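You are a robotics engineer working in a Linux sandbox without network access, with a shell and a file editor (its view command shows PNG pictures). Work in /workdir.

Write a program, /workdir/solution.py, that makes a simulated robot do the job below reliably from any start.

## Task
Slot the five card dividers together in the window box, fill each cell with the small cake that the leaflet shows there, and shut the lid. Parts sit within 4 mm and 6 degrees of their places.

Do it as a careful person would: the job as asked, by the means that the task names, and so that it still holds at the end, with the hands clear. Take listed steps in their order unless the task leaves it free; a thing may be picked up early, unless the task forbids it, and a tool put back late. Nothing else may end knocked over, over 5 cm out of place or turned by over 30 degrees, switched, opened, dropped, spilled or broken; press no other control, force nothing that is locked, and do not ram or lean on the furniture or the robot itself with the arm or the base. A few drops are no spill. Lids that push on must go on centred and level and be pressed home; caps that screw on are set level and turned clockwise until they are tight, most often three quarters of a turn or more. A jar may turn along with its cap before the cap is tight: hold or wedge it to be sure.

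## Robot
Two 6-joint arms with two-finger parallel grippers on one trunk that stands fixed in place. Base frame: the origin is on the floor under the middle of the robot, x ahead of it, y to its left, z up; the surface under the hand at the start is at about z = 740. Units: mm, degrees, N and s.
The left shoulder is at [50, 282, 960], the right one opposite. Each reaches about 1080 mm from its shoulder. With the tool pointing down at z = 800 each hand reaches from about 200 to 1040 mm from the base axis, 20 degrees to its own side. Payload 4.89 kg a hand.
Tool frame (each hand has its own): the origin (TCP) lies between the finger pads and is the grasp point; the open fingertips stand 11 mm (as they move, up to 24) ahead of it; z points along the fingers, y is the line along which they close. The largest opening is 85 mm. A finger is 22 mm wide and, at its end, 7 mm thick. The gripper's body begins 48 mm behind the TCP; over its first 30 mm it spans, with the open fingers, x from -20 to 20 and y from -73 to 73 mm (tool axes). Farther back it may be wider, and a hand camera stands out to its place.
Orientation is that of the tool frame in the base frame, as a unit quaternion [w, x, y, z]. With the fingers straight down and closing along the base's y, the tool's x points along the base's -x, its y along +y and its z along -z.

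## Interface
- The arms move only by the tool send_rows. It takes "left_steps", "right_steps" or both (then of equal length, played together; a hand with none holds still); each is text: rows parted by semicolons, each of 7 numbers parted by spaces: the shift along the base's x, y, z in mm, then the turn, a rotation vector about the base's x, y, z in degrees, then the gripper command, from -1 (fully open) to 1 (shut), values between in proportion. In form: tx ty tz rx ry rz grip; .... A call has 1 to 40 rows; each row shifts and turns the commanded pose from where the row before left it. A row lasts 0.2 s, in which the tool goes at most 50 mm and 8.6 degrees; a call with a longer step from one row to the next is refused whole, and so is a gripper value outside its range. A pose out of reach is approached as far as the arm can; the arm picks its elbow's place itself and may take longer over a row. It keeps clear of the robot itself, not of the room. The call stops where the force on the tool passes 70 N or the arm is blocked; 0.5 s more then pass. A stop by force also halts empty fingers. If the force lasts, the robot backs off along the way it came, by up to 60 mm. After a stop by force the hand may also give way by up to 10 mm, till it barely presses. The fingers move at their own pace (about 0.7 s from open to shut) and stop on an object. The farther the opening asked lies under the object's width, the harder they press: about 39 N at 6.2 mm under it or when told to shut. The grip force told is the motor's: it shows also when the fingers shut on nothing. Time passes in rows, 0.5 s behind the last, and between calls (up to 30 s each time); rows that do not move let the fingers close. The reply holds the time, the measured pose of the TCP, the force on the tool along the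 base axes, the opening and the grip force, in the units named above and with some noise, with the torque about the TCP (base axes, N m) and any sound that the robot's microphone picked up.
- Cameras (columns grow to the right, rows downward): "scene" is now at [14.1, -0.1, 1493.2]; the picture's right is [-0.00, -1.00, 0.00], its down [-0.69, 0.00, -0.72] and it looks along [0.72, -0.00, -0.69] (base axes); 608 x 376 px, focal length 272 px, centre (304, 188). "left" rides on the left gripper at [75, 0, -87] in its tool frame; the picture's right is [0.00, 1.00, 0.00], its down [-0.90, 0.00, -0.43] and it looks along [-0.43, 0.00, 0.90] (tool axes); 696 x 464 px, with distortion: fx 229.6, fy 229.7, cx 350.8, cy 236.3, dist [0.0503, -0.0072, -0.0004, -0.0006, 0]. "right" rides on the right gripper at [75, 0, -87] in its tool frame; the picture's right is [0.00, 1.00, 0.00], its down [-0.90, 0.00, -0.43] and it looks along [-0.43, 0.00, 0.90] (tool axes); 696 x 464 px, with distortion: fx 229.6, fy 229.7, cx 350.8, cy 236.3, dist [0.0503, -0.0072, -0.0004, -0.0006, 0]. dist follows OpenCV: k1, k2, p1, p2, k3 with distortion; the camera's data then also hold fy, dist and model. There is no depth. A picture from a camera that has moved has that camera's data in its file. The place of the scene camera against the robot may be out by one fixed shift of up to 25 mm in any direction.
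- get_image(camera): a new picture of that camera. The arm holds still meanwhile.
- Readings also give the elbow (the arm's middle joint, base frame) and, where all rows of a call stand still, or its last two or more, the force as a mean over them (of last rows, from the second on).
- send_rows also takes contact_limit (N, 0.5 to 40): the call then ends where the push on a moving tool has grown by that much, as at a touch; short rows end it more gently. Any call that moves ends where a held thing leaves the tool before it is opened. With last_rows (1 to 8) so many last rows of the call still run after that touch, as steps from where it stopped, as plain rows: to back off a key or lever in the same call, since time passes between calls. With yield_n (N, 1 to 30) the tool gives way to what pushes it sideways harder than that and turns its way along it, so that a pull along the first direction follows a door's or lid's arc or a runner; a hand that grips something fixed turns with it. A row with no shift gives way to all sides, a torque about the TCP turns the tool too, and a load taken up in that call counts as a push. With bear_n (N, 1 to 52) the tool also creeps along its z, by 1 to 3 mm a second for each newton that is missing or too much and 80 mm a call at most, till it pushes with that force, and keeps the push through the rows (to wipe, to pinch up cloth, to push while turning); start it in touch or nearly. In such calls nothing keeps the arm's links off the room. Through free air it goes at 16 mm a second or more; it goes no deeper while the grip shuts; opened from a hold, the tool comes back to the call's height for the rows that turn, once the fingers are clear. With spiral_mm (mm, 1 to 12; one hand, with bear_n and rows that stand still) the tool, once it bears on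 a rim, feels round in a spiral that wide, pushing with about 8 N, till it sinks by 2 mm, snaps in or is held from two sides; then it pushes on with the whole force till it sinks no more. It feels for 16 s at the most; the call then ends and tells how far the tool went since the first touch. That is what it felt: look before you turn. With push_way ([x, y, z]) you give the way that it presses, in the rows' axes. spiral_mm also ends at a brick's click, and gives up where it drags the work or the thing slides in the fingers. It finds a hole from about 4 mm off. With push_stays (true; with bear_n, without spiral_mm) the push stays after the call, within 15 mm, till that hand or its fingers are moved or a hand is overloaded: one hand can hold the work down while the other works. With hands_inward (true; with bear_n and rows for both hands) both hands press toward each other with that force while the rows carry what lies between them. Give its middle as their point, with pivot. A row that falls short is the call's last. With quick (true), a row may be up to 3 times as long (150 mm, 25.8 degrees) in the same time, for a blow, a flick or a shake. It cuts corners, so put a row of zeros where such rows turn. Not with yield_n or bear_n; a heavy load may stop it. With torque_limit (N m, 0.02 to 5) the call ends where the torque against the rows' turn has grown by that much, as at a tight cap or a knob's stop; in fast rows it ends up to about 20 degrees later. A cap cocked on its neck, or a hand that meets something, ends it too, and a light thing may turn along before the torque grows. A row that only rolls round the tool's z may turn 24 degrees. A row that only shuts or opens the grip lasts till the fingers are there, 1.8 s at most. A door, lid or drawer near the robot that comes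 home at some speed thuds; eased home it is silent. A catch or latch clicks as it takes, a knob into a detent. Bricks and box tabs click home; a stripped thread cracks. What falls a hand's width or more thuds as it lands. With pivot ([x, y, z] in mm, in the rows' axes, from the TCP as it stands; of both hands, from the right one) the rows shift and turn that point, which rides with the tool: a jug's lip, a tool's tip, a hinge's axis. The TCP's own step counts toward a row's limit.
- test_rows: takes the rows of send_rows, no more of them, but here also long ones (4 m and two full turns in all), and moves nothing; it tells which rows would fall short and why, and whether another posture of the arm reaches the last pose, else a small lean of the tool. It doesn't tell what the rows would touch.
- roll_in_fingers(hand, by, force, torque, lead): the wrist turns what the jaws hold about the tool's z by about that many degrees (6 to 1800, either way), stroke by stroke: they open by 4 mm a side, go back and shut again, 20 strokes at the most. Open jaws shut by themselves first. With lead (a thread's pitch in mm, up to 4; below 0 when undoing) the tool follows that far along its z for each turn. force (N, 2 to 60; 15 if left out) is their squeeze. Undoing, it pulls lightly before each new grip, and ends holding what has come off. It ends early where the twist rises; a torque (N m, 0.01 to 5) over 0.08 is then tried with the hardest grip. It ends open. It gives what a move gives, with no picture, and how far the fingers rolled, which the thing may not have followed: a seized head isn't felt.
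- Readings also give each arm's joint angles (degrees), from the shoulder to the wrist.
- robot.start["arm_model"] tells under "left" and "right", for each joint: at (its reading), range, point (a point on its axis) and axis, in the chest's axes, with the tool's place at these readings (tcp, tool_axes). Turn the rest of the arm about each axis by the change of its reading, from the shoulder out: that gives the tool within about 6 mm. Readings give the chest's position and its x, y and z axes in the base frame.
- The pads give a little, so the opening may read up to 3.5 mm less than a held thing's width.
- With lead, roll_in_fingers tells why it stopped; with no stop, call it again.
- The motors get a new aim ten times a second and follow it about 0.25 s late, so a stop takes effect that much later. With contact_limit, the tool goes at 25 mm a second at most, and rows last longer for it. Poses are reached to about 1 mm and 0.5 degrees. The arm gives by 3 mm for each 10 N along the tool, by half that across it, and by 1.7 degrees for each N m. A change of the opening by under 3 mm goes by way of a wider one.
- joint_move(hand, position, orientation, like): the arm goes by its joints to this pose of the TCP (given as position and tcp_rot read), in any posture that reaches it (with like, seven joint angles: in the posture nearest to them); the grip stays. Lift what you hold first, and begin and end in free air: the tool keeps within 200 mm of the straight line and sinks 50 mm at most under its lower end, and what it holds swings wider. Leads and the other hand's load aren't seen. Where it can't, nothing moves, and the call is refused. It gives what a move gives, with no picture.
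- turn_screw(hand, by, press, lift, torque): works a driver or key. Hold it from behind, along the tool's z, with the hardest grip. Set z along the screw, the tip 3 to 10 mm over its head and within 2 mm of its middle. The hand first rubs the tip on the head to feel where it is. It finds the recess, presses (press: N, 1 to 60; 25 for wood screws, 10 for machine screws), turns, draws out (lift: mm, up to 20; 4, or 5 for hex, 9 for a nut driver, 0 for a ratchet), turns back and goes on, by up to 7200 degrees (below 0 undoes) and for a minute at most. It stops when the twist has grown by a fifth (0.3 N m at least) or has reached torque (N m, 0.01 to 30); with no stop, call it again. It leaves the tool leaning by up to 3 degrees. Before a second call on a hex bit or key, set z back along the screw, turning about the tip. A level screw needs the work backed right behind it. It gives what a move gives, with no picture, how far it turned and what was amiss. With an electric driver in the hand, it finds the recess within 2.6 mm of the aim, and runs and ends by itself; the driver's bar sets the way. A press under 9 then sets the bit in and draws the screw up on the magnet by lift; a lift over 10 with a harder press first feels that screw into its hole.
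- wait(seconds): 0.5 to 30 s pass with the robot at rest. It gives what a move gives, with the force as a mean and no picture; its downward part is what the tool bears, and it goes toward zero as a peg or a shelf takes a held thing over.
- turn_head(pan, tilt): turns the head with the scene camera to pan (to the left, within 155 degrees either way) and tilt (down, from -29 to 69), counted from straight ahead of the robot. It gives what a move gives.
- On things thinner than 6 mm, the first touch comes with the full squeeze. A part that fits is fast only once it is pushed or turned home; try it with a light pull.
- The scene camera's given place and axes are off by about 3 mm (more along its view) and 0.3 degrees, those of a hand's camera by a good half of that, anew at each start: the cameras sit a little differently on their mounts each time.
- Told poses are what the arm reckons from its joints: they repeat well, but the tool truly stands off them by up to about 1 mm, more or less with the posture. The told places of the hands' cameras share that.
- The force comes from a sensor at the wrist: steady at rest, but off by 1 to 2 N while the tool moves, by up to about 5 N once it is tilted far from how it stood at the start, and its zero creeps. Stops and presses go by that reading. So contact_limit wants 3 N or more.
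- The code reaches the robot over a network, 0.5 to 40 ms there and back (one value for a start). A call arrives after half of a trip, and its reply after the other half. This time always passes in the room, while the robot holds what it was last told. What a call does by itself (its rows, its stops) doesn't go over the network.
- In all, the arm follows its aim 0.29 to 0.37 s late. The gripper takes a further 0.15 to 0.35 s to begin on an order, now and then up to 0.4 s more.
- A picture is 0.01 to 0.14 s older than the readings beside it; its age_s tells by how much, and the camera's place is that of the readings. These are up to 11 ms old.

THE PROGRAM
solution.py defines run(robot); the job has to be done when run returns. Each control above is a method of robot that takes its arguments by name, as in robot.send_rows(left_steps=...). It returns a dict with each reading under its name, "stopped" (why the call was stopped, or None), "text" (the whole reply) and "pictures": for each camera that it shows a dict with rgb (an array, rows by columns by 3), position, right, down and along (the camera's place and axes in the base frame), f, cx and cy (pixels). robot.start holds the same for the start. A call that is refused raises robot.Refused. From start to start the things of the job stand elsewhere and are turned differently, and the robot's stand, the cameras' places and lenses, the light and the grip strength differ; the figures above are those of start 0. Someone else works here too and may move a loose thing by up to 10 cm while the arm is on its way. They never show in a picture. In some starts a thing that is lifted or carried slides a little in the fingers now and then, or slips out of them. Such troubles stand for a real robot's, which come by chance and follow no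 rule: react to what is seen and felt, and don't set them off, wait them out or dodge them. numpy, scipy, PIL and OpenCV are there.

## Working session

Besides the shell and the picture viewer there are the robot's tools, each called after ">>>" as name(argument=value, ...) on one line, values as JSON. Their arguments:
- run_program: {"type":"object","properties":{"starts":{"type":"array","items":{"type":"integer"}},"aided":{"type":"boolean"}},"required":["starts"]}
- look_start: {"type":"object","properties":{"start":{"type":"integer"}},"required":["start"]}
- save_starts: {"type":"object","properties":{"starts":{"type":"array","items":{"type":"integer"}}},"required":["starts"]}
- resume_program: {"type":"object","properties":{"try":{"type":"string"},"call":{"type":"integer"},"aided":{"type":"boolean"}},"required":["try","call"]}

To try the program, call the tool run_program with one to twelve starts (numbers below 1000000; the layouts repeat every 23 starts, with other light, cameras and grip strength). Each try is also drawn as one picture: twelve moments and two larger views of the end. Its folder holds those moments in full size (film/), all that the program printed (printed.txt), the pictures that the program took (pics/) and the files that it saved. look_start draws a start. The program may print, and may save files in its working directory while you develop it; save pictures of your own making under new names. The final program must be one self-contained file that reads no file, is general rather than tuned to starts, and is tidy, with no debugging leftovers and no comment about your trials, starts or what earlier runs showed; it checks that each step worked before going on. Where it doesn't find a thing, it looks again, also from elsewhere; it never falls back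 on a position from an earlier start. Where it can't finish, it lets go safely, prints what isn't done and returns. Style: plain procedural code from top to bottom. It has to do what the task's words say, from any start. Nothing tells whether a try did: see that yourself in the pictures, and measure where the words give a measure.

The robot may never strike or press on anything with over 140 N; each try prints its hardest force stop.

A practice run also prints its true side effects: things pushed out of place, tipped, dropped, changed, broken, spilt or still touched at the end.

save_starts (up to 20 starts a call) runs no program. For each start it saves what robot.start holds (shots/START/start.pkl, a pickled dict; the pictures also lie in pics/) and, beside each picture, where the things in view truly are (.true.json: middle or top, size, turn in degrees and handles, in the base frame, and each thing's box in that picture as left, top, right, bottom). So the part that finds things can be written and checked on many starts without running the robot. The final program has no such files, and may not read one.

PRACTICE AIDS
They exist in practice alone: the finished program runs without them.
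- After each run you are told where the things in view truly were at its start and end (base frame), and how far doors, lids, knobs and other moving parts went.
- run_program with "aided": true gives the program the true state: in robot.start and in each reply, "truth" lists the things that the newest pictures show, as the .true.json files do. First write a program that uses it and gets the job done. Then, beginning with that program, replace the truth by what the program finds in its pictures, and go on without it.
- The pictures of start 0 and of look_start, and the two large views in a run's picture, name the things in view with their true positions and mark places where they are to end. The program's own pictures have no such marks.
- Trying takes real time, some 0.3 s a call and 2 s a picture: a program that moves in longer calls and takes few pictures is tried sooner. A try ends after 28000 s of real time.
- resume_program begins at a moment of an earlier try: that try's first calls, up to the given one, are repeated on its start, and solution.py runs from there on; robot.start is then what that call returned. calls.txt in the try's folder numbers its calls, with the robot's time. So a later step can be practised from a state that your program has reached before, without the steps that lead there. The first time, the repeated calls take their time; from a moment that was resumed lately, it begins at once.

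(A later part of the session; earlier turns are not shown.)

View /workdir/runs/026_start112/film.png

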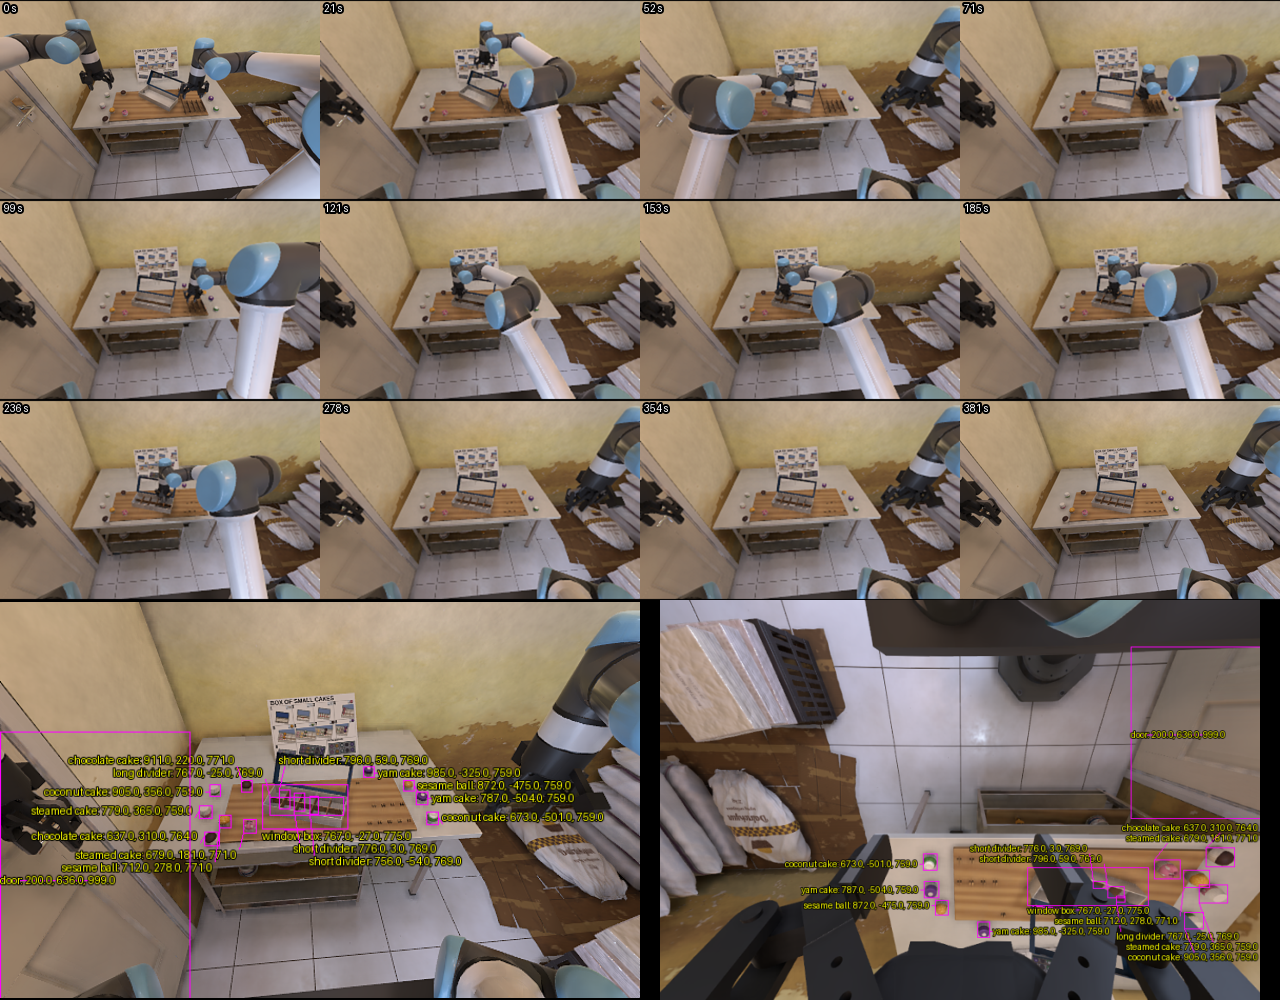

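```bash
cd /workdir; wc -l dev/p*.py; ls dev; ls
```

```text
   30 dev/p0_head.py
  120 dev/p1_geom.py
  116 dev/p2_clear.py
  169 dev/p3_move.py
  154 dev/p4_see.py
  165 dev/p5_find.py
  207 dev/p6_cakes.py
  330 dev/p7_plan.py
  139 dev/p8_look.py
  308 dev/p9_act.py
 1738 total
__pycache__
base0.py
base1.py
build.py
devtools.py
e_cakes.py
e_plan.py
off.py
p0_head.py
p1_geom.py
p2_clear.py
p3_move.py
p4_see.py
p5_find.py
p6_cakes.py
p7_plan.py
p8_look.py
p9_act.py
s.sh
vt.py
x_collect.py
x_geom.py
x_grip.py
x_log.py
x_t1.py
dev
pics
runs
shots
solution.py
start0
```

```bash
cd /workdir; cat dev/p0*.py dev/p1*.py dev/p2*.py dev/p3*.py
```

```text
"""Packs a window box: slots in five card dividers, sets ten small cakes as the leaflet shows, shuts the lid.

Lengths are in mm, angles in degrees, all in the robot's base frame unless said otherwise.
A tool pose is (x, y, z, yaw, pitch): the fingers always close along a level line, yaw turns the tool about the
vertical, and pitch leans it about the closing line (0 is straight down, positive points it away from its camera).
The box frame has x along the box, y toward the hinge and z up from the table's base frame zero.
"""
import cv2
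import numpy as np
from scipy import ndimage, optimize
from scipy.spatial.transform import Rotation

TABLE_Z = 740.0
BOARD_Z = TABLE_Z + 12.0
FLOOR_Z = BOARD_Z + 2.5
RIM_Z = BOARD_Z + 46.0
BOX_X, BOX_Y, WALL = 152.5, 63.5, 2.5
LID_LENGTH, LID_SKIRT, LID_OPEN = 131.0, 19.0, 127.0
LONG_CARD, SHORT_CARD, CARD_HEIGHT, CARD_THICK = 298.0, 120.0, 28.0, 3.0
SLOTS = (-90.0, -30.0, 30.0, 90.0)
CAKE_HEIGHT, CAKE_RADIUS = 38.0, 21.5
KINDS = ("steamed", "sesame", "coconut", "chocolate", "yam")
SIDE = {"left": 1.0, "right": -1.0}
OTHER = {"left": "right", "right": "left"}

state = {}


class Trouble(Exception):
    """A step did not work."""


# ---------------------------------------------------------------- geometry

def turn_z(angle):
    c, s = np.cos(np.radians(angle)), np.sin(np.radians(angle))
    return np.array([[c, -s, 0.0], [s, c, 0.0], [0.0, 0.0, 1.0]])


def heading(angle):
    return turn_z(angle)[:, 0]


def wrap(angle):
    return (angle + 180.0) % 360.0 - 180.0


def to_world(frame, points):
    """Points of a level frame (x, y, yaw) in the base frame."""
    return np.asarray(points, float) @ turn_z(frame[2]).T + [frame[0], frame[1], 0.0]


def to_frame(frame, points):
    return (np.asarray(points, float) - [frame[0], frame[1], 0.0]) @ turn_z(frame[2])


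def into_frames(frames, points):
    """The x and y of points (columns) in each of many level frames (rows)."""
    offset = np.asarray(points, float)[None, :, :2] - frames[:, None, :2]
    c, s = np.cos(np.radians(frames[:, 2:])), np.sin(np.radians(frames[:, 2:]))
    return np.stack([c * offset[..., 0] + s * offset[..., 1], c * offset[..., 1] - s * offset[..., 0]], -1)


def out_of_frames(frames, points):
    """The base frame's x and y of points (columns) that are given in each of many level frames (rows)."""
    x, y = np.asarray(points, float).T[:2]
    c, s = np.cos(np.radians(frames[:, 2:])), np.sin(np.radians(frames[:, 2:]))
    return np.stack([frames[:, :1] + c * x - s * y, frames[:, 1:2] + s * x + c * y], -1)


def outside(points, low, high):
    """How far level points lie outside a rectangle; negative inside it."""
    beyond = np.maximum(np.subtract(low, points), np.subtract(points, high))
    return np.linalg.norm(np.maximum(beyond, 0.0), axis=-1) + np.minimum(beyond.max(-1), 0.0)


def combinations(*choices):
    """Every way to take one of each, as rows."""
    return np.stack(np.meshgrid(*choices, indexing="ij"), -1).reshape(-1, len(choices)).astype(float)


def tool_axes(poses):
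    """Rotation matrices, whose columns are the tool's axes, of one tool pose or of many."""
    yaw, pitch = np.radians(np.asarray(poses)[..., 3]), np.radians(np.asarray(poses)[..., 4])
    cy, sy, cp, sp = np.cos(yaw), np.sin(yaw), np.cos(pitch), np.sin(pitch)
    x = np.stack([-cy * cp, -sy * cp, -sp], -1)
    y = np.stack([-sy, cy, 0.0 * cy], -1)
    z = np.stack([cy * sp, sy * sp, -cp], -1)
    return np.stack([x, y, z], -1)


def raised(pose, height):
    return np.asarray(pose, float) + [0.0, 0.0, height, 0.0, 0.0]


def backed(pose, distance):
    """The pose drawn back along the fingers."""
    pose = np.array(pose, float)
    pose[..., :3] -= tool_axes(pose)[..., 2] * distance
    return pose


def between(waypoints, step=12.0, turn=5.0):
    """Poses along straight lines through the waypoints, the first one included."""
    poses = [np.array(waypoints[:1], float)]
    for a, b in zip(waypoints[:-1], waypoints[1:]):
        change = np.asarray(b, float) - a
        count = int(max(1, np.ceil(np.linalg.norm(change[:3]) / step), np.ceil(np.linalg.norm(change[3:]) / turn)))
        poses.append(a + change * np.linspace(0, 1, count + 1)[1:, None])
    return np.vstack(poses)


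# ---------------------------------------------------------------- the arms' reach

SHOULDER_X, SHOULDER_Y, SHOULDER_Z = 60.0, 420.0, 960.0
UPPER_ARM, FOREARM, WRIST_ASIDE, WRIST_LINK, WRIST_TO_TCP = 425.0, 392.0, 134.0, 100.0, 242.0


def arm_shape(hand, poses):
    """How the arm stands at tool poses: spare reach, wrist roll, nearness to a straight wrist, joint places."""
    poses = np.atleast_2d(poses)
    axes = tool_axes(poses)
    shoulder = np.array([SHOULDER_X, SIDE[hand] * SHOULDER_Y, SHOULDER_Z])
    wrist = poses[:, :3] - WRIST_TO_TCP * axes[:, :, 2]
    away = wrist - shoulder
    radius = np.maximum(np.hypot(away[:, 0], away[:, 1]), WRIST_ASIDE + 1.0)
    swing = np.arctan2(away[:, 1], away[:, 0]) + SIDE[hand] * np.arcsin(WRIST_ASIDE / radius)
    outward = np.stack([np.cos(swing), np.sin(swing), 0.0 * swing], -1)
    across = np.stack([-np.sin(swing), np.cos(swing), 0.0 * swing], -1)
    link = np.cross(axes[:, :, 2], across)
    bend = np.linalg.norm(link, axis=1)
    link /= np.maximum(bend, 1e-6)[:, None]
    inner = wrist - WRIST_LINK * link
    forearm_end = inner + SIDE[hand] * (WRIST_ASIDE - 7.0) * across
    out, up = ((inner - shoulder) * outward).sum(1), inner[:, 2] - SHOULDER_Z
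    span = np.hypot(out, up)
    cosine = np.clip((UPPER_ARM ** 2 + span ** 2 - FOREARM ** 2) / (2 * UPPER_ARM * span), -1, 1)
    rise = np.arctan2(up, out) + np.arccos(cosine)
    elbow = shoulder + UPPER_ARM * (np.cos(rise)[:, None] * outward + np.sin(rise)[:, None] * [0, 0, 1.0])
    roll = np.degrees(np.arctan2((axes[:, :, 1] * -link).sum(1), -(axes[:, :, 0] * link).sum(1)))
    roll += 360.0 * np.round((poses[:, 3] - np.degrees(swing) - roll) / 360.0)
    return {"spare": UPPER_ARM + FOREARM - span, "span": span, "roll": roll, "bend": bend, "link_up": link[:, 2],
            "link_out": (link * outward).sum(1), "wrist": wrist, "inner": inner, "forearm_end": forearm_end,
            "elbow": elbow}


def reachable(hand, poses, spare=6.0):
    shape = arm_shape(hand, poses)
    return ((shape["spare"] > spare) & (shape["span"] > 260.0) & (abs(shape["roll"]) < 166.0)
            & (shape["bend"] > 0.45) & (shape["link_out"] > -0.2))


# ---------------------------------------------------------------- clearance

def tip_lead(width):
    """How far the fingertips stand ahead of the TCP at this opening."""
    return np.sqrt(57.0 ** 2 - (width / 2 - 6.0) ** 2) - 33.0


def hand_balls(width):
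    """The hand as balls (x, y, z, radius) in the tool frame."""
    tip, half, balls = tip_lead(width), width / 2, []
    for side in (-1, 1):
        for x in (-7.7, 0.0, 7.7):
            balls += [(x, side * (half + 3.2), tip - back, 3.5) for back in (3.2, 10, 18, 26, 34)]
        for x in (-2.5, 2.5):
            balls += [(x, side * (half + 6), tip - back, 6) for back in (11, 20, 29, 37)]
        for x in (-6.0, 6.0):
            balls += [(x, side * (half + 18), tip - 54, 14), (x, side * (0.5 * half + 36), tip / 2 - 64, 15)]
        balls += [(0, side * 52, -80, 21), (0, side * 22, -69, 21)]
    balls += [(0, 0, z, 42) for z in (-110, -145, -180)] + [(-42, 0, -105, 24), (48, 0, -115, 22)]
    balls += [(88, y, z, 24) for y in (-10, 10) for z in (-82, -116)]
    return np.array(balls, float)


def block(frame, middle, half, lean=0.0):
    """An obstacle: a cuboid given in a level frame and leaned about that frame's x."""
    axes = turn_z(frame[2]) @ Rotation.from_euler("x", -lean, degrees=True).as_matrix()
    return to_world(frame, middle), axes, np.array(half, float)


def lid_point(x, along, above, angle):
    """A point of the lid in the box frame: so far from the hinge along the lid and so far outside its top."""
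    c, s = np.cos(np.radians(angle)), np.sin(np.radians(angle))
    x, along, above = np.broadcast_arrays(x, along, above)
    return np.stack([x, BOX_Y - along * c + above * s, RIM_Z + 1.0 + along * s + above * c], -1)


def lid_blocks(box, angle):
    middle, side = LID_LENGTH / 2, LID_SKIRT / 2
    return [block(box, lid_point(0, middle, 0, angle), (BOX_X + 4, middle, 2), angle),
            block(box, lid_point(0, LID_LENGTH - 1, 1 - side, angle), (BOX_X + 4, 2, side + 1), angle),
            block(box, lid_point(BOX_X + 2, middle, 1 - side, angle), (2, middle, side + 1), angle),
            block(box, lid_point(-BOX_X - 2, middle, 1 - side, angle), (2, middle, side + 1), angle)]


def wall_blocks(box):
    return [block(box, middle, half) for side in (-1, 1) for middle, half in (
        ((0, side * (BOX_Y - WALL / 2), RIM_Z - 23), (BOX_X, WALL / 2, 23)),
        ((side * (BOX_X - WALL / 2), 0, RIM_Z - 23), (WALL / 2, BOX_Y, 23)))]


def obstacles(skip=(), box=None):
    """All that is known to stand on the table, but for the things in skip ("box", "lid", "table" or records)."""
    def kept(thing):
        return not any(thing is other or (isinstance(thing, str) and thing == other) for other in skip)

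    level = (0.0, 0.0, 0.0)
    blocks = [block(level, (1450, 0, 900), (300, 900, 400)), block(level, (800, 760, 1000), (600, 130, 600))]
    box = state.get("box") if box is None else box
    if kept("table"):
        blocks.append(block(level, (1100, 0, TABLE_Z - 50), (560, 900, 50)))
        if "board" in state:
            blocks.append(block(state["board"], (0, 0, TABLE_Z), (*state["board_half"], BOARD_Z - TABLE_Z)))
    if box is not None and kept("box"):
        blocks.append(block(box, (0, 0, RIM_Z - 23), (BOX_X, BOX_Y, 23)))
    if box is not None and kept("lid"):
        blocks += lid_blocks(box, state["lid"])
    for card in state.get("cards", ()):
        if kept(card) and card["where"] == "rack":
            blocks.append(block(card["frame"], (0, 0, BOARD_Z + 14), (card["length"] / 2, 3, 14)))
        if kept("table") and card["where"] != "rack":
            blocks.append(block(card["frame"], (0, 0, BOARD_Z + 5), (card["length"] / 2, 8, 5)))
    for cake in state.get("cakes", ()):
        if kept(cake) and cake["where"] == "table":
            for yaw in (0.0, 45.0):
                blocks.append(block((*cake["middle"][:2], yaw), (0, 0, cake["middle"][2]), (19, 19, 21)))
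    return blocks


def gaps(points, radii, blocks):
    """Least distance from balls (rows: poses, columns: balls) to the obstacles, for each row."""
    least = np.full(points.shape[0], 1e3)
    low, high = points.min((0, 1)) - 110.0, points.max((0, 1)) + 110.0
    for middle, axes, half in blocks:
        extent = abs(axes) @ half
        if np.any(middle + extent < low) or np.any(middle - extent > high):
            continue
        beyond = abs((points - middle) @ axes) - half
        distance = np.linalg.norm(np.maximum(beyond, 0), axis=-1) + np.minimum(beyond.max(-1), 0)
        least = np.minimum(least, (distance - radii).min(1))
    return least


def clearance(hand, poses, width, blocks, load=None):
    """Room between the obstacles and the hand, its load (balls in the tool frame) and the wrist, at each pose."""
    poses = np.atleast_2d(poses)
    balls = hand_balls(width) if load is None else np.vstack([hand_balls(width), load])
    points = poses[:, None, :3] + balls[:, :3] @ tool_axes(poses).transpose(0, 2, 1)
    shape = arm_shape(hand, poses)
    wrist, inner, end, elbow = (shape[name] for name in ("wrist", "inner", "forearm_end", "elbow"))
    arm = np.stack([wrist, 1.25 * wrist - 0.25 * inner, inner, (inner + end) / 2, end, 0.7 * end + 0.3 * elbow], 1)
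    return gaps(np.concatenate([points, arm], 1), np.append(balls[:, 3], [62, 50, 66, 50, 62, 50]), blocks)


def room_along(hand, paths, widths, blocks):
    """The least clearance along each path (rows: paths, columns: poses); -1000 where the arm does not reach."""
    paths = np.asarray(paths, float)
    room = np.full(len(paths), -1e3)
    rows = np.flatnonzero(reachable(hand, paths.reshape(-1, 5), 8.0).reshape(paths.shape[:2]).all(1))
    room[rows] = 1e3
    for column, width in enumerate(np.broadcast_to(widths, paths.shape[1])):
        rows = rows[room[rows] > 0.0]
        if len(rows):
            room[rows] = np.minimum(room[rows], clearance(hand, paths[rows, column], width, blocks))
    return room


# ---------------------------------------------------------------- moving

def measured(hand):
    """The TCP's place and axes as last read."""
    reading = state["reading"]
    w, x, y, z = reading[hand + "_tcp_rot"]
    return np.array(reading[hand + "_position"], float), Rotation.from_quat([x, y, z, w]).as_matrix()


def take_measured_pose(hand):
    """Notes where the tool stands as the pose from which it goes on."""
    place, axes = measured(hand)
    old_yaw = state["pose"][hand][3]
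    yaw = old_yaw + wrap(np.degrees(np.arctan2(-axes[0, 1], axes[1, 1])) - old_yaw)
    pitch = np.degrees(np.arctan2(axes[:, 2] @ heading(yaw), -axes[2, 2]))
    state["pose"][hand] = np.array([*place, yaw, pitch])


def begin(robot):
    state.clear()
    state.update(robot=robot, reading=robot.start, pose={}, width={}, load={}, held={}, mount={}, white={},
                 lid=LID_OPEN, cards=[], cakes=[])
    for hand in SIDE:
        state["pose"][hand] = np.zeros(5)
        state["width"][hand] = 85.0
        state["load"][hand] = state["held"][hand] = None
        state["mount"][hand] = np.zeros(3)
        take_measured_pose(hand)


def send(hand, steps, **options):
    """Plays rows of shifts and turns with the hand's opening. Returns why the robot stopped short, or None."""
    command = float(np.clip(1.0 - state["width"][hand] / 42.5, -1.0, 1.0))
    rows = "; ".join(" ".join("%.4f" % value for value in (*step, command)) for step in steps)
    state["reading"] = state["robot"].send_rows(**{hand + "_steps": rows}, **options)
    return state["reading"]["stopped"]


def play(hand, poses, **options):
    """One row for each pose. Returns why the robot stopped short, or None."""
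    for first in range(0, len(poses), 40):
        (place, axes), steps = measured(hand), []
        for pose in poses[first:first + 40]:
            steps.append([*(pose[:3] - place), *Rotation.from_matrix(tool_axes(pose) @ axes.T).as_rotvec(degrees=True)])
            place, axes = pose[:3], tool_axes(pose)
        stop = send(hand, steps, **options)
        state["pose"][hand] = np.array(pose, float)
        if not stop and (np.linalg.norm(measured(hand)[0] - place) > 7.0 or np.linalg.norm(measured(hand)[1] - axes) > 0.04):
            stop = "it fell short"
        if stop:
            take_measured_pose(hand)
            return stop
    return None


def grip_force(hand):
    return state["reading"][hand + "_grip_force"]


def opening(hand):
    return state["reading"][hand + "_gripper_width"]


def push_on(hand):
    return np.array(state["reading"][hand + "_contact_force"], float)


def glide(hand, waypoints, step=40.0, turn=6.5):
    """Goes through the waypoints on straight lines; a stop on the way is trouble."""
    poses = between([state["pose"][hand], *waypoints], step, turn)[1:]
    stop = play(hand, poses)
    if stop:
        raise Trouble("the %s hand was stopped: %s" % (hand, stop))


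def feel(hand, goal, limit, step=2.0):
    """Creeps to the goal or to a touch. Tells whether it touched."""
    return play(hand, between([state["pose"][hand], goal], step, 1.0)[1:], contact_limit=limit) is not None


def set_opening(hand, width):
    """Moves the fingers and waits till they rest."""
    calm, needed = 0, 2 if width < state["width"][hand] else 1
    state["width"][hand] = width
    for _ in range(8):
        stop = send(hand, np.zeros((1, 6)))
        calm = calm + 1 if not stop and (abs(opening(hand) - width) < 1.6 or grip_force(hand) > 0.6) else 0
        if calm == needed:
            break


def within_reach(hand, pose, spare=15.0):
    """The pose, drawn toward the shoulder as far as the arm needs."""
    pose = np.array(pose, float)
    inward = np.array([SHOULDER_X, SIDE[hand] * SHOULDER_Y]) - pose[:2]
    for _ in range(4):
        pose[:2] += inward / np.linalg.norm(inward) * max(0.0, spare - arm_shape(hand, pose)["spare"][0]) * 1.15
    return pose


def plan_route(hand, start, goal, width, blocks, load=None):
    """Waypoints from start to goal through free air, as low as is safe; None if there are none."""
    ends = clearance(hand, [start, goal], width, blocks, load)

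    def spare(waypoints, first, last):
        """The room to spare over a margin that grows from what the two ends have."""
        poses = between(waypoints, 15.0, 6.0)
        if not reachable(hand, poses[1:], 3.0).all():
            return -1e3
        way = np.append(0.0, np.cumsum(np.linalg.norm(np.diff(poses * [1, 1, 1, 2, 2], axis=0), axis=1)))
        room = clearance(hand, poses, width, blocks, load)
        margin = np.minimum(24.0, np.minimum(first + 0.2 * way, last + 0.2 * (way[-1] - way)))
        return np.min(room - margin) if room.min() > min(5.0, ends.min() - 1.0) else -1e3

    def way_up(pose, room, height):
        rise = max(0.0, height - pose[2])
        tops = [raised(pose, rise), backed(pose, rise / max(0.5, np.cos(np.radians(pose[4]))))]
        tops += [tops[0] + [*(20.0 + 0.4 * rise) * heading(yaw), 0, 0] for yaw in range(0, 360, 45)]
        return best_of([within_reach(hand, top) for top in tops], lambda top: spare([pose, top], room, 24.0))[0]

    def routes():
        yield [goal]
        for height in (830, 860, 890, 930, 970, 1010, 1060, 1120):
            up, down = way_up(start, ends[0], height), way_up(goal, ends[1], height)
            yield [up, down, goal]
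            yield [up, *(within_reach(hand, [*via[:4], 0.0], 40.0) for via in (up, down)), down, goal]

    route, left = best_of(routes(), lambda route: spare([start, *route], *ends))
    return route if left > -1e3 else None


def best_of(choices, spare):
    """The first choice with next to no lack of room, else the one that lacks least; and its room to spare."""
    best = (None, -1e9)
    for choice in choices:
        best = max(best, (choice, spare(choice)), key=lambda pair: pair[1])
        if best[1] > -2.5:
            break
    return best


def rest_pose(hand):
    return np.array([330.0, SIDE[hand] * 400.0, 1140.0, 0.0, 0.0])


def travel(hand, goal, width=None, skip=(), alone=True):
    """Goes to the goal round all known things, with the other hand out of the way."""
    other = OTHER[hand]
    if alone and np.linalg.norm(state["pose"][other] - rest_pose(other)) > 20.0:
        travel(other, rest_pose(other), alone=False)
    start, goal = state["pose"][hand], np.asarray(goal, float)
    widest = state["width"][hand] if width is None else max(width, state["width"][hand])
    route = plan_route(hand, start, goal, widest, obstacles(skip), state["load"][hand])
    if route is None:
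        raise Trouble("the %s hand finds no way to %s" % (hand, np.round(goal)))
    if width is not None:
        state["width"][hand] = width
    poses, corner = [], start
    for via in route:
        if np.linalg.norm(via - corner) > 0.01:
            poses += [*between([corner, via], 40.0, 6.8)[1:], via]
        corner = via
    stop = play(hand, poses or [goal])
    if stop:
        raise Trouble("the %s hand was stopped: %s" % (hand, stop))
    if np.linalg.norm(measured(hand)[0] - goal[:3]) > 1.5:
        glide(hand, [goal, goal])
```

```bash
cd /workdir; cat dev/p4*.py dev/p5*.py
```

```text
# ---------------------------------------------------------------- pictures

def project(view, points):
    """Pixels (column, row) of points; what lies behind the camera or far outside its view goes to (-99, -99)."""
    local = (np.asarray(points, float) - view["place"]) @ view["axes"]
    depth = np.maximum(local[..., 2], 1e-3)
    x, y = local[..., 0] / depth, local[..., 1] / depth
    square = np.minimum(x * x + y * y, 4.0)
    k1, k2, p1, p2, k3 = view["dist"]
    gain = 1.0 + square * (k1 + square * (k2 + square * k3))
    bent = np.stack([x * gain + 2 * p1 * x * y + p2 * (square + 2 * x * x),
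                     y * gain + 2 * p2 * x * y + p1 * (square + 2 * y * y)], -1)
    return np.where(square[..., None] < 4.0, bent * view["focal"] + view["centre"], -99.0)


def sample(image, pixels):
    """The image's values between its pixels; zero outside it."""
    flat = np.asarray(pixels, np.float32).reshape(-1, 2)
    grid = np.resize(flat, (len(flat) // 1000 + 1, min(len(flat), 1000), 2))
    values = cv2.remap(image, grid, None, cv2.INTER_LINEAR)
    return values.reshape(-1, *image.shape[2:])[:len(flat)].reshape(*np.shape(pixels)[:-1], *image.shape[2:])


def rays(view, pixels):
    """Unit directions from the camera through these pixels."""
    (fx, fy), (cx, cy) = view["focal"], view["centre"]
    lens = np.array([[fx, 0, cx], [0, fy, cy], [0, 0, 1.0]])
    flat = cv2.undistortPoints(np.reshape(pixels, (-1, 1, 2)).astype(float), lens, view["dist"])[:, 0]
    directions = np.column_stack([flat, np.ones(len(flat))]) @ view["axes"].T
    return directions / np.linalg.norm(directions, axis=1, keepdims=True)


def outline(view, points):
    """A mask of the convex body with these corners."""
    mask = np.zeros(view["rgb"].shape[:2], np.uint8)
    pixels = project(view, points).reshape(-1, 2)
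    pixels = pixels[pixels[:, 0] != -99.0]
    if len(pixels) > 2:
        cv2.fillConvexPoly(mask, cv2.convexHull(np.round(pixels).astype(np.int32)), 1)
    return mask > 0


def make_view(hand, shot, tool, width):
    """A hand camera's picture with its geometry, and a mask of what the gripper leaves free."""
    place, axes = tool
    view = {"hand": hand, "rgb": np.asarray(shot["rgb"], np.float32), "tool": tool, "told": np.array(shot["position"]),
            "place": np.array(shot["position"]) + axes @ state["mount"][hand], "dist": np.array(shot["dist"], float),
            "axes": np.array([shot["right"], shot["down"], shot["along"]]).T,
            "focal": np.array([shot["f"], shot["fy"]]), "centre": np.array([shot["cx"], shot["cy"]]) - 0.5}
    tip, hidden = tip_lead(width), np.zeros(view["rgb"].shape[:2], bool)
    for side in (-1, 1):
        pad = combinations((-13, 13), side * np.array([width / 2 - 1, width / 2 + 10]), (tip + 1, tip - 40))
        link = combinations((-16, 16), side * np.array([width / 2, width / 2 + 20]), (tip - 30, tip - 45))
        root = combinations((-20, 20), side * np.array([10.0, 76.0]), (-58, -66))
        hidden |= outline(view, place + pad @ axes.T) | outline(view, place + np.vstack([link, root]) @ axes.T)
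    hidden[378:] = True
    view["free"] = (~hidden).astype(np.float32)
    view["grey"] = cv2.GaussianBlur(view["rgb"].mean(2) / 170.0, (0, 0), 0.6)
    return view


def edge(start, end, bright, spacing=2.0):
    """Pairs of points along a straight edge: on its bright side and on its dark side."""
    start, end = np.asarray(start, float), np.asarray(end, float)
    points = np.linspace(start, end, max(2, int(np.linalg.norm(end - start) / spacing)))
    return np.stack([points + bright, points - bright], 1)


def contrast(view, pairs, level=0.2):
    """For each pair of points, how much brighter the first is, levelling off toward 1; 0 where they are hidden."""
    pixels = project(view, pairs)
    grey = sample(view["grey"], pixels)
    step = grey[..., 0] - grey[..., 1]
    return step / (abs(step) + level) * (sample(view["free"], pixels).min(-1) > 0.99)


def climb(score, start, steps, rounds=2, precision=0.02):
    """The nearest peak of a function, found with a simplex whose first steps are given."""
    start, steps = np.asarray(start, float), np.asarray(steps, float)
    best = np.zeros(len(start))
    for size in 0.4 ** np.arange(rounds):
        simplex = best + size * np.vstack([np.zeros(len(start)), np.eye(len(start))])
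        best = optimize.minimize(lambda x: -score(start + x * steps), best, method="Nelder-Mead",
                                 options={"initial_simplex": simplex, "xatol": precision, "fatol": 1.0}).x
    return start + best * steps


def calibrate_camera(hand, views):
    """Finds where the camera truly sits, from the edges of the open finger pads, and what white looks like to it."""
    near, far, tip, root, pairs = 9.5, -10.5, 10.3, -24.9, []
    for side in (-1, 1):
        face, rubber, back = side * 42.5, side * 45.3, side * 50.5
        pairs += [edge((near, rubber, tip - 2), (near, rubber, root + 2), (0, side * 0.45, 0), 1.5),
                  edge((near, rubber + side, root), (near, back - side, root), (0, 0, 0.6), 0.4),
                  edge((near, back, tip - 22), (near, back, root + 2), (0, -side * 0.45, 0), 1.5),
                  edge((near, face + side, tip), (near, back - side, tip), (0, 0, 0.8), 0.4),
                  edge((near - 2, face, tip), (far + 3, face, tip), (0, -side * 0.5, 0), 1.5),
                  edge((far, face, tip - 4), (far, face, root + 4), (0, -side * 0.6, 0), 1.5)]
    view = dict(views[0], grey=np.max([view["grey"] for view in views], 0), free=np.ones_like(views[0]["free"]))
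    place, axes = view["tool"]
    pads = place + np.vstack(pairs) @ axes.T

    def score(shift):
        return contrast(dict(view, place=view["told"] + axes @ shift), pads).mean()

    shifts = combinations(np.arange(-5, 6), np.arange(-5, 6), np.arange(-6, 7, 2))
    state["mount"][hand] = climb(score, max(shifts, key=score), [0.7] * 3, 3)
    table, seen = combinations(np.arange(640, 1100, 10), np.arange(-500, 500, 10), [TABLE_Z]), []
    for view in views:
        view["place"] = view["told"] + view["tool"][1] @ state["mount"][hand]
        pixels = project(view, table)
        seen.append(sample(view["rgb"], pixels)[sample(view["free"], pixels) > 0.99])
    seen = np.vstack(seen)
    seen = seen[seen.sum(1) > np.percentile(seen.sum(1), 30)]
    blueness = seen[:, 2] / (seen[:, 0] + 1.0)
    state["white"][hand] = np.median(seen[abs(blueness / np.percentile(blueness, 75) - 1.0) < 0.2], 0)


def ramp(values, zero, one):
    return np.clip((values - zero) / (one - zero), 0.0, 1.0)


def colour(view, name):
    """For each pixel, how well it has the colour of a kind of cake, of the lid, the board, the cards or white."""
    if "tones" not in view:
        logs = np.log((cv2.GaussianBlur(view["rgb"], (0, 0), 0.6) + 6.0) / (state["white"][view["hand"]] + 6.0))
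        view["tones"] = np.float32([logs[..., 0] - logs[..., 1], logs[..., 2] - logs[..., 1], logs.mean(2)])
    if name not in view:
        red, blue, light = view["tones"]
        rules = {
            "steamed": ((red, 0.15, 0.3), (red - blue, 0.06, 0.16), (blue - 0.4 * light, 0.02, 0.14),
                        (blue, -0.08, 0.02), (light + 2.2 * red, -0.25, 0.0)),
            "sesame": ((-blue - 1.6 * red, 0.06, 0.15), (blue, -0.24, -0.38), (red, 0.07, 0.14)),
            "coconut": ((red, -0.04, -0.18), (blue, -0.12, -0.3)),
            "chocolate": ((light, -0.6, -0.85), (red, 0.1, 0.17), (blue + 0.9 * red, 0.03, 0.12),
                          (blue, 0.16, 0.08), (light + 2.2 * red, 0.0, -0.2)),
            "yam": ((blue, 0.12, 0.3), (blue - red, -0.08, 0.04), (red, 0.04, 0.12)),
            "lid": ((red, -0.02, -0.1), (blue, 0.03, 0.12), (light, -0.25, -0.45)),
            "board": ((blue, -0.15, -0.23), (red, 0.08, 0.15), (-blue - 1.6 * red, 0.15, 0.06)),
            "card": ((blue + 0.9 * red, 0.1, 0.03), (red, 0.1, 0.17), (light, -0.7, -0.95)),
            "white": ((abs(red), 0.14, 0.08), (abs(blue + 0.04), 0.18, 0.1), (light, -0.95, -0.7))}
        view[name] = np.min([ramp(*rule) for rule in rules[name]], 0) * view["free"]
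    return view[name]


def share(views, name, points):
    """How much of a colour the views show at these points, as a mean over those that see them."""
    total, count = 0.0, 0.3
    for view in views:
        pixels = project(view, points)
        total, count = total + sample(colour(view, name), pixels), count + sample(view["free"], pixels)
    return total / count


# ---------------------------------------------------------------- finding the board, the box and the cards

def raster(height, pitch):
    """Points of a level grid over the table."""
    x, y = np.meshgrid(np.arange(560.0, 1150.0, pitch), np.arange(-640.0, 640.0, pitch), indexing="ij")
    return np.stack([x, y, np.full_like(x, height)], -1)


def mean_grey(views, points):
    """The brightness at these points as a mean over the views that see them, the nearer ones counting more."""
    total, count = 0.0, 1e-6
    for view in views:
        pixels = project(view, points)
        weight = sample(view["free"], pixels) * (300.0 / np.linalg.norm(points - view["place"], axis=-1)) ** 3
        total, count = total + weight * sample(view["grey"], pixels), count + weight
    return np.float32(total / count)


def best_place(probes, yaws, pitch):
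    """The level frame in which the probes (a map over the raster, points of the frame) add up to the most."""
    margin, best = int(260 / pitch), (-1e9, None)
    padded = [np.pad(np.float32(values), margin) for values, _ in probes]
    rows, columns = probes[0][0].shape
    for yaw in yaws:
        total = np.zeros((rows, columns), np.float32)
        for values, (_, points) in zip(padded, probes):
            for row, column, _ in np.round(to_world((0, 0, yaw), points) / pitch).astype(int) + margin:
                total += values[row:row + rows, column:column + columns] / len(points)
        if total.max() > best[0]:
            best = (total.max(), np.array([*raster(0, pitch).reshape(-1, 3)[total.argmax(), :2], yaw]))
    return best[1]


def find_board(views):
    """The wooden board's frame and half sizes, or None."""
    points = raster(BOARD_Z, 3.0)
    labels, count = ndimage.label(ndimage.binary_opening(share(views, "board", points) > 0.55, iterations=2))
    outer = set(np.concatenate([labels[0], labels[-1], labels[:, 0], labels[:, -1]]))
    parts = [label for label in range(1, count + 1) if label not in outer and (labels == label).sum() > 150]
    if not parts:
        return None
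    middle, size, yaw = cv2.minAreaRect(np.float32(points[np.isin(labels, parts)][:, :2]))
    quarters = round(yaw / 90.0)
    return np.array([*middle, yaw - 90.0 * quarters]), np.array(size[::-1] if quarters % 2 else size) / 2 + 1.0


def rim_pairs():
    """Both edges of the bright top of each wall of the box."""
    pairs = []
    for side in (-1, 1):
        for depth, inward in ((0.0, -1.2), (WALL, 1.2)):
            x, y = side * (BOX_X - depth), side * (BOX_Y - depth)
            pairs += [edge((8 - BOX_X, y, RIM_Z), (BOX_X - 8, y, RIM_Z), (0, side * inward, 0), 6.0),
                      edge((x, 8 - BOX_Y, RIM_Z), (x, BOX_Y - 8, RIM_Z), (side * inward, 0, 0), 3.0)]
    return np.vstack(pairs)


def fit_frame(views, pairs, guess, spread, turn):
    """The level frame near the guess in which the edges show best, and how well they show (0 to 1)."""
    def scores(frames):
        points = np.array([to_world(frame, pairs) for frame in frames])
        far = np.linalg.norm(np.subtract(frames, guess)[:, :2], axis=1) / spread
        return np.mean([contrast(view, points).mean(1) for view in views], 0) - 0.015 * far ** 2

    frame = np.array(guess, float)
    steps = np.arange(-spread, spread + 0.1, 1.0)
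    turns = np.arange(-turn, turn + 0.01, 0.5)
    for _ in range(2):
        across = [frame + [*(step * heading(frame[2] + 90)[:2]), change] for step in steps for change in turns]
        frame = across[np.argmax(scores(across))]
        along = [frame + step * heading(frame[2]) for step in steps]
        frame = along[np.argmax(scores(along))]
        steps, turns = np.arange(-2.0, 2.1, 1.0), np.array([-0.4, 0.0, 0.4])
    frame = climb(lambda frame: scores([frame])[0], frame, (0.7, 0.7, 0.25), 2, 0.05)
    seen = np.mean([sample(view["free"], project(view, to_world(frame, pairs[:, 0]))).mean() for view in views])
    return frame, scores([frame])[0] / max(seen, 0.3)


def facing(views, point, distance):
    """The views that show this point from no farther than that over the table."""
    return [view for view in views if np.hypot(*(view["place"][:2] - point[:2])) < distance
            and sample(view["free"], project(view, [point]))[0] > 0.5]


def find_box(views):
    """The box's frame, from its dark lid frame and then from its rim, or None."""
    lengthwise, probes = np.linspace(-145, 145, 15), []
    for bar in (lid_point(lengthwise, 6.0, 0.0, state["lid"]), lid_point(lengthwise, 126.0, -5.0, state["lid"])):
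        probes.append((share(views, "lid", raster(bar[0, 2], 3.0)), bar))
    for along in (40.0, 70.0, 100.0):
        ends = lid_point([-BOX_X, BOX_X], along, -4.0, state["lid"])
        probes.append((0.3 * share(views, "lid", raster(ends[0, 2], 3.0)), ends))
    probes.append((share(views, "white", raster(RIM_Z, 3.0)), combinations(np.linspace(-140, 140, 5), (-50, 0, 50), [0])))
    guess = best_place(probes, np.arange(-180.0, 180.0, 2.5), 3.0)
    near = facing(views, np.array([*guess[:2], RIM_Z]), 330.0)
    box, quality = fit_frame(near, rim_pairs(), guess, 12.0, 4.0) if near else (None, 0.0)
    return box if quality > 0.1 else None


def card_pairs(length, top, ends=True):
    """Both edges of an upright card's bright top, and the ends of its dark face."""
    pairs = []
    for side in (-1, 1):
        y = side * CARD_THICK / 2
        pairs.append(edge((3 - length / 2, y, top), (length / 2 - 3, y, top), (0, -side * 1.2, 0), length / 30))
        if ends:
            x = side * length / 2
            pairs.append(edge((x, 0, top - 2), (x, 0, top - 20), (side * 1.3, 0, 0), 1.0))
    return np.vstack(pairs)


def find_cards(views):
    """The five dividers in their rack, the long one first, or none."""
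    top = BOARD_Z + CARD_HEIGHT
    places = [(0.0, 0.0, LONG_CARD)] + [(-75.0, -38.0 * count, SHORT_CARD) for count in range(1, 5)]
    grey = mean_grey(views, raster(top, 1.5))
    ridges = np.clip((grey - cv2.GaussianBlur(grey, (0, 0), 2.0)) * 15.0, -0.6, 0.6)
    lines = np.vstack([combinations(np.arange(5 - length / 2, length / 2, 10) + x, [y], [0]) for x, y, length in places])
    faces = share(views, "card", raster(top - 8, 1.5))
    yaws = [state["board"][2] + quarter + change for quarter in (0, 90, 180, -90) for change in (-0.7, 0.0, 0.7)]
    rack, cards = best_place([(ridges + 0.5 * faces, lines)], yaws, 1.5), []
    near = facing(views, to_world(rack, (-75.0, -76.0, top)), 400.0)
    if not near:
        return []
    rack, quality = fit_frame(near, np.vstack([card_pairs(length, top) + [x, y, 0] for x, y, length in places]),
                              rack, 14.0, 1.0)
    for (x, y, length), slot in zip(places, (0.0, *SLOTS)):
        frame = np.array([*to_world(rack, (x, y, 0))[:2], rack[2]])
        cards.append({"frame": frame, "length": length, "slot": slot, "where": "rack"})
    return cards if quality > 0.05 else []


# ---------------------------------------------------------------- reading the leaflet

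PRINTED = {"steamed": (0.16, 0.12, -0.06), "sesame": (0.17, -0.37, -0.09), "coconut": (-0.06, 0.0, 0.1),
           "chocolate": (0.04, 0.05, -0.56), "yam": (0.06, 0.26, -0.16)}  # red and blue against green, and light


def leaflet_panels(view):
    """The dark four-cornered pictures that the view shows at the back of the table, upright and squared up."""
    y, z = np.meshgrid(np.arange(560.0, -560.0, -1.5), np.arange(960.0, 640.0, -1.5))
    picture = sample(view["rgb"], project(view, np.stack([1175.0 + 0.35 * (z - TABLE_Z), y, z], -1)))
    grey, panels = cv2.GaussianBlur(picture.mean(2), (0, 0), 1.0), []
    dark = ndimage.binary_fill_holes(grey < 0.66 * ndimage.grey_closing(grey, 71))
    dark = ndimage.binary_opening(dark, np.ones((13, 13)))
    for contour in cv2.findContours(np.uint8(dark), cv2.RETR_EXTERNAL, cv2.CHAIN_APPROX_NONE)[0]:
        contour = np.float32(contour[:, 0])
        corners = contour[np.argmax(contour @ np.array([(-1, -1), (1, -1), (1, 1), (-1, 1)]).T, 0)]
        if max(1500.0, 0.85 * cv2.contourArea(contour)) < cv2.contourArea(corners) < 9000.0:
            warp = cv2.getPerspectiveTransform(corners, np.float32([(0, 0), (155, 0), (155, 68), (0, 68)]))
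            panels.append(cv2.warpPerspective(picture, warp, (155, 68)))
    return panels


def read_panel(panel):
    """The kind of cake in each cell of a picture of the packed box (hinge at the top), and how badly they match."""
    logs = np.log(panel + 6.0) - np.log(np.median(panel, (0, 1)) + 6.0)
    tones = np.stack([logs[..., 0] - logs[..., 1], logs[..., 2] - logs[..., 1], logs.mean(2)], -1)
    cells = np.array([tones[row - 7:row + 8, column - 7:column + 8].mean((0, 1))
                      for column in range(17, 155, 31) for row in (17, 51)])
    misses = np.linalg.norm((cells[:, None] - np.array([PRINTED[kind] for kind in KINDS])) * (1.5, 1, 0.7), axis=-1)
    kinds = [KINDS[index] for index in misses.argmin(1)]
    return kinds, misses.min(1).mean() if all(kinds.count(kind) == 2 for kind in KINDS) else 1e3
```

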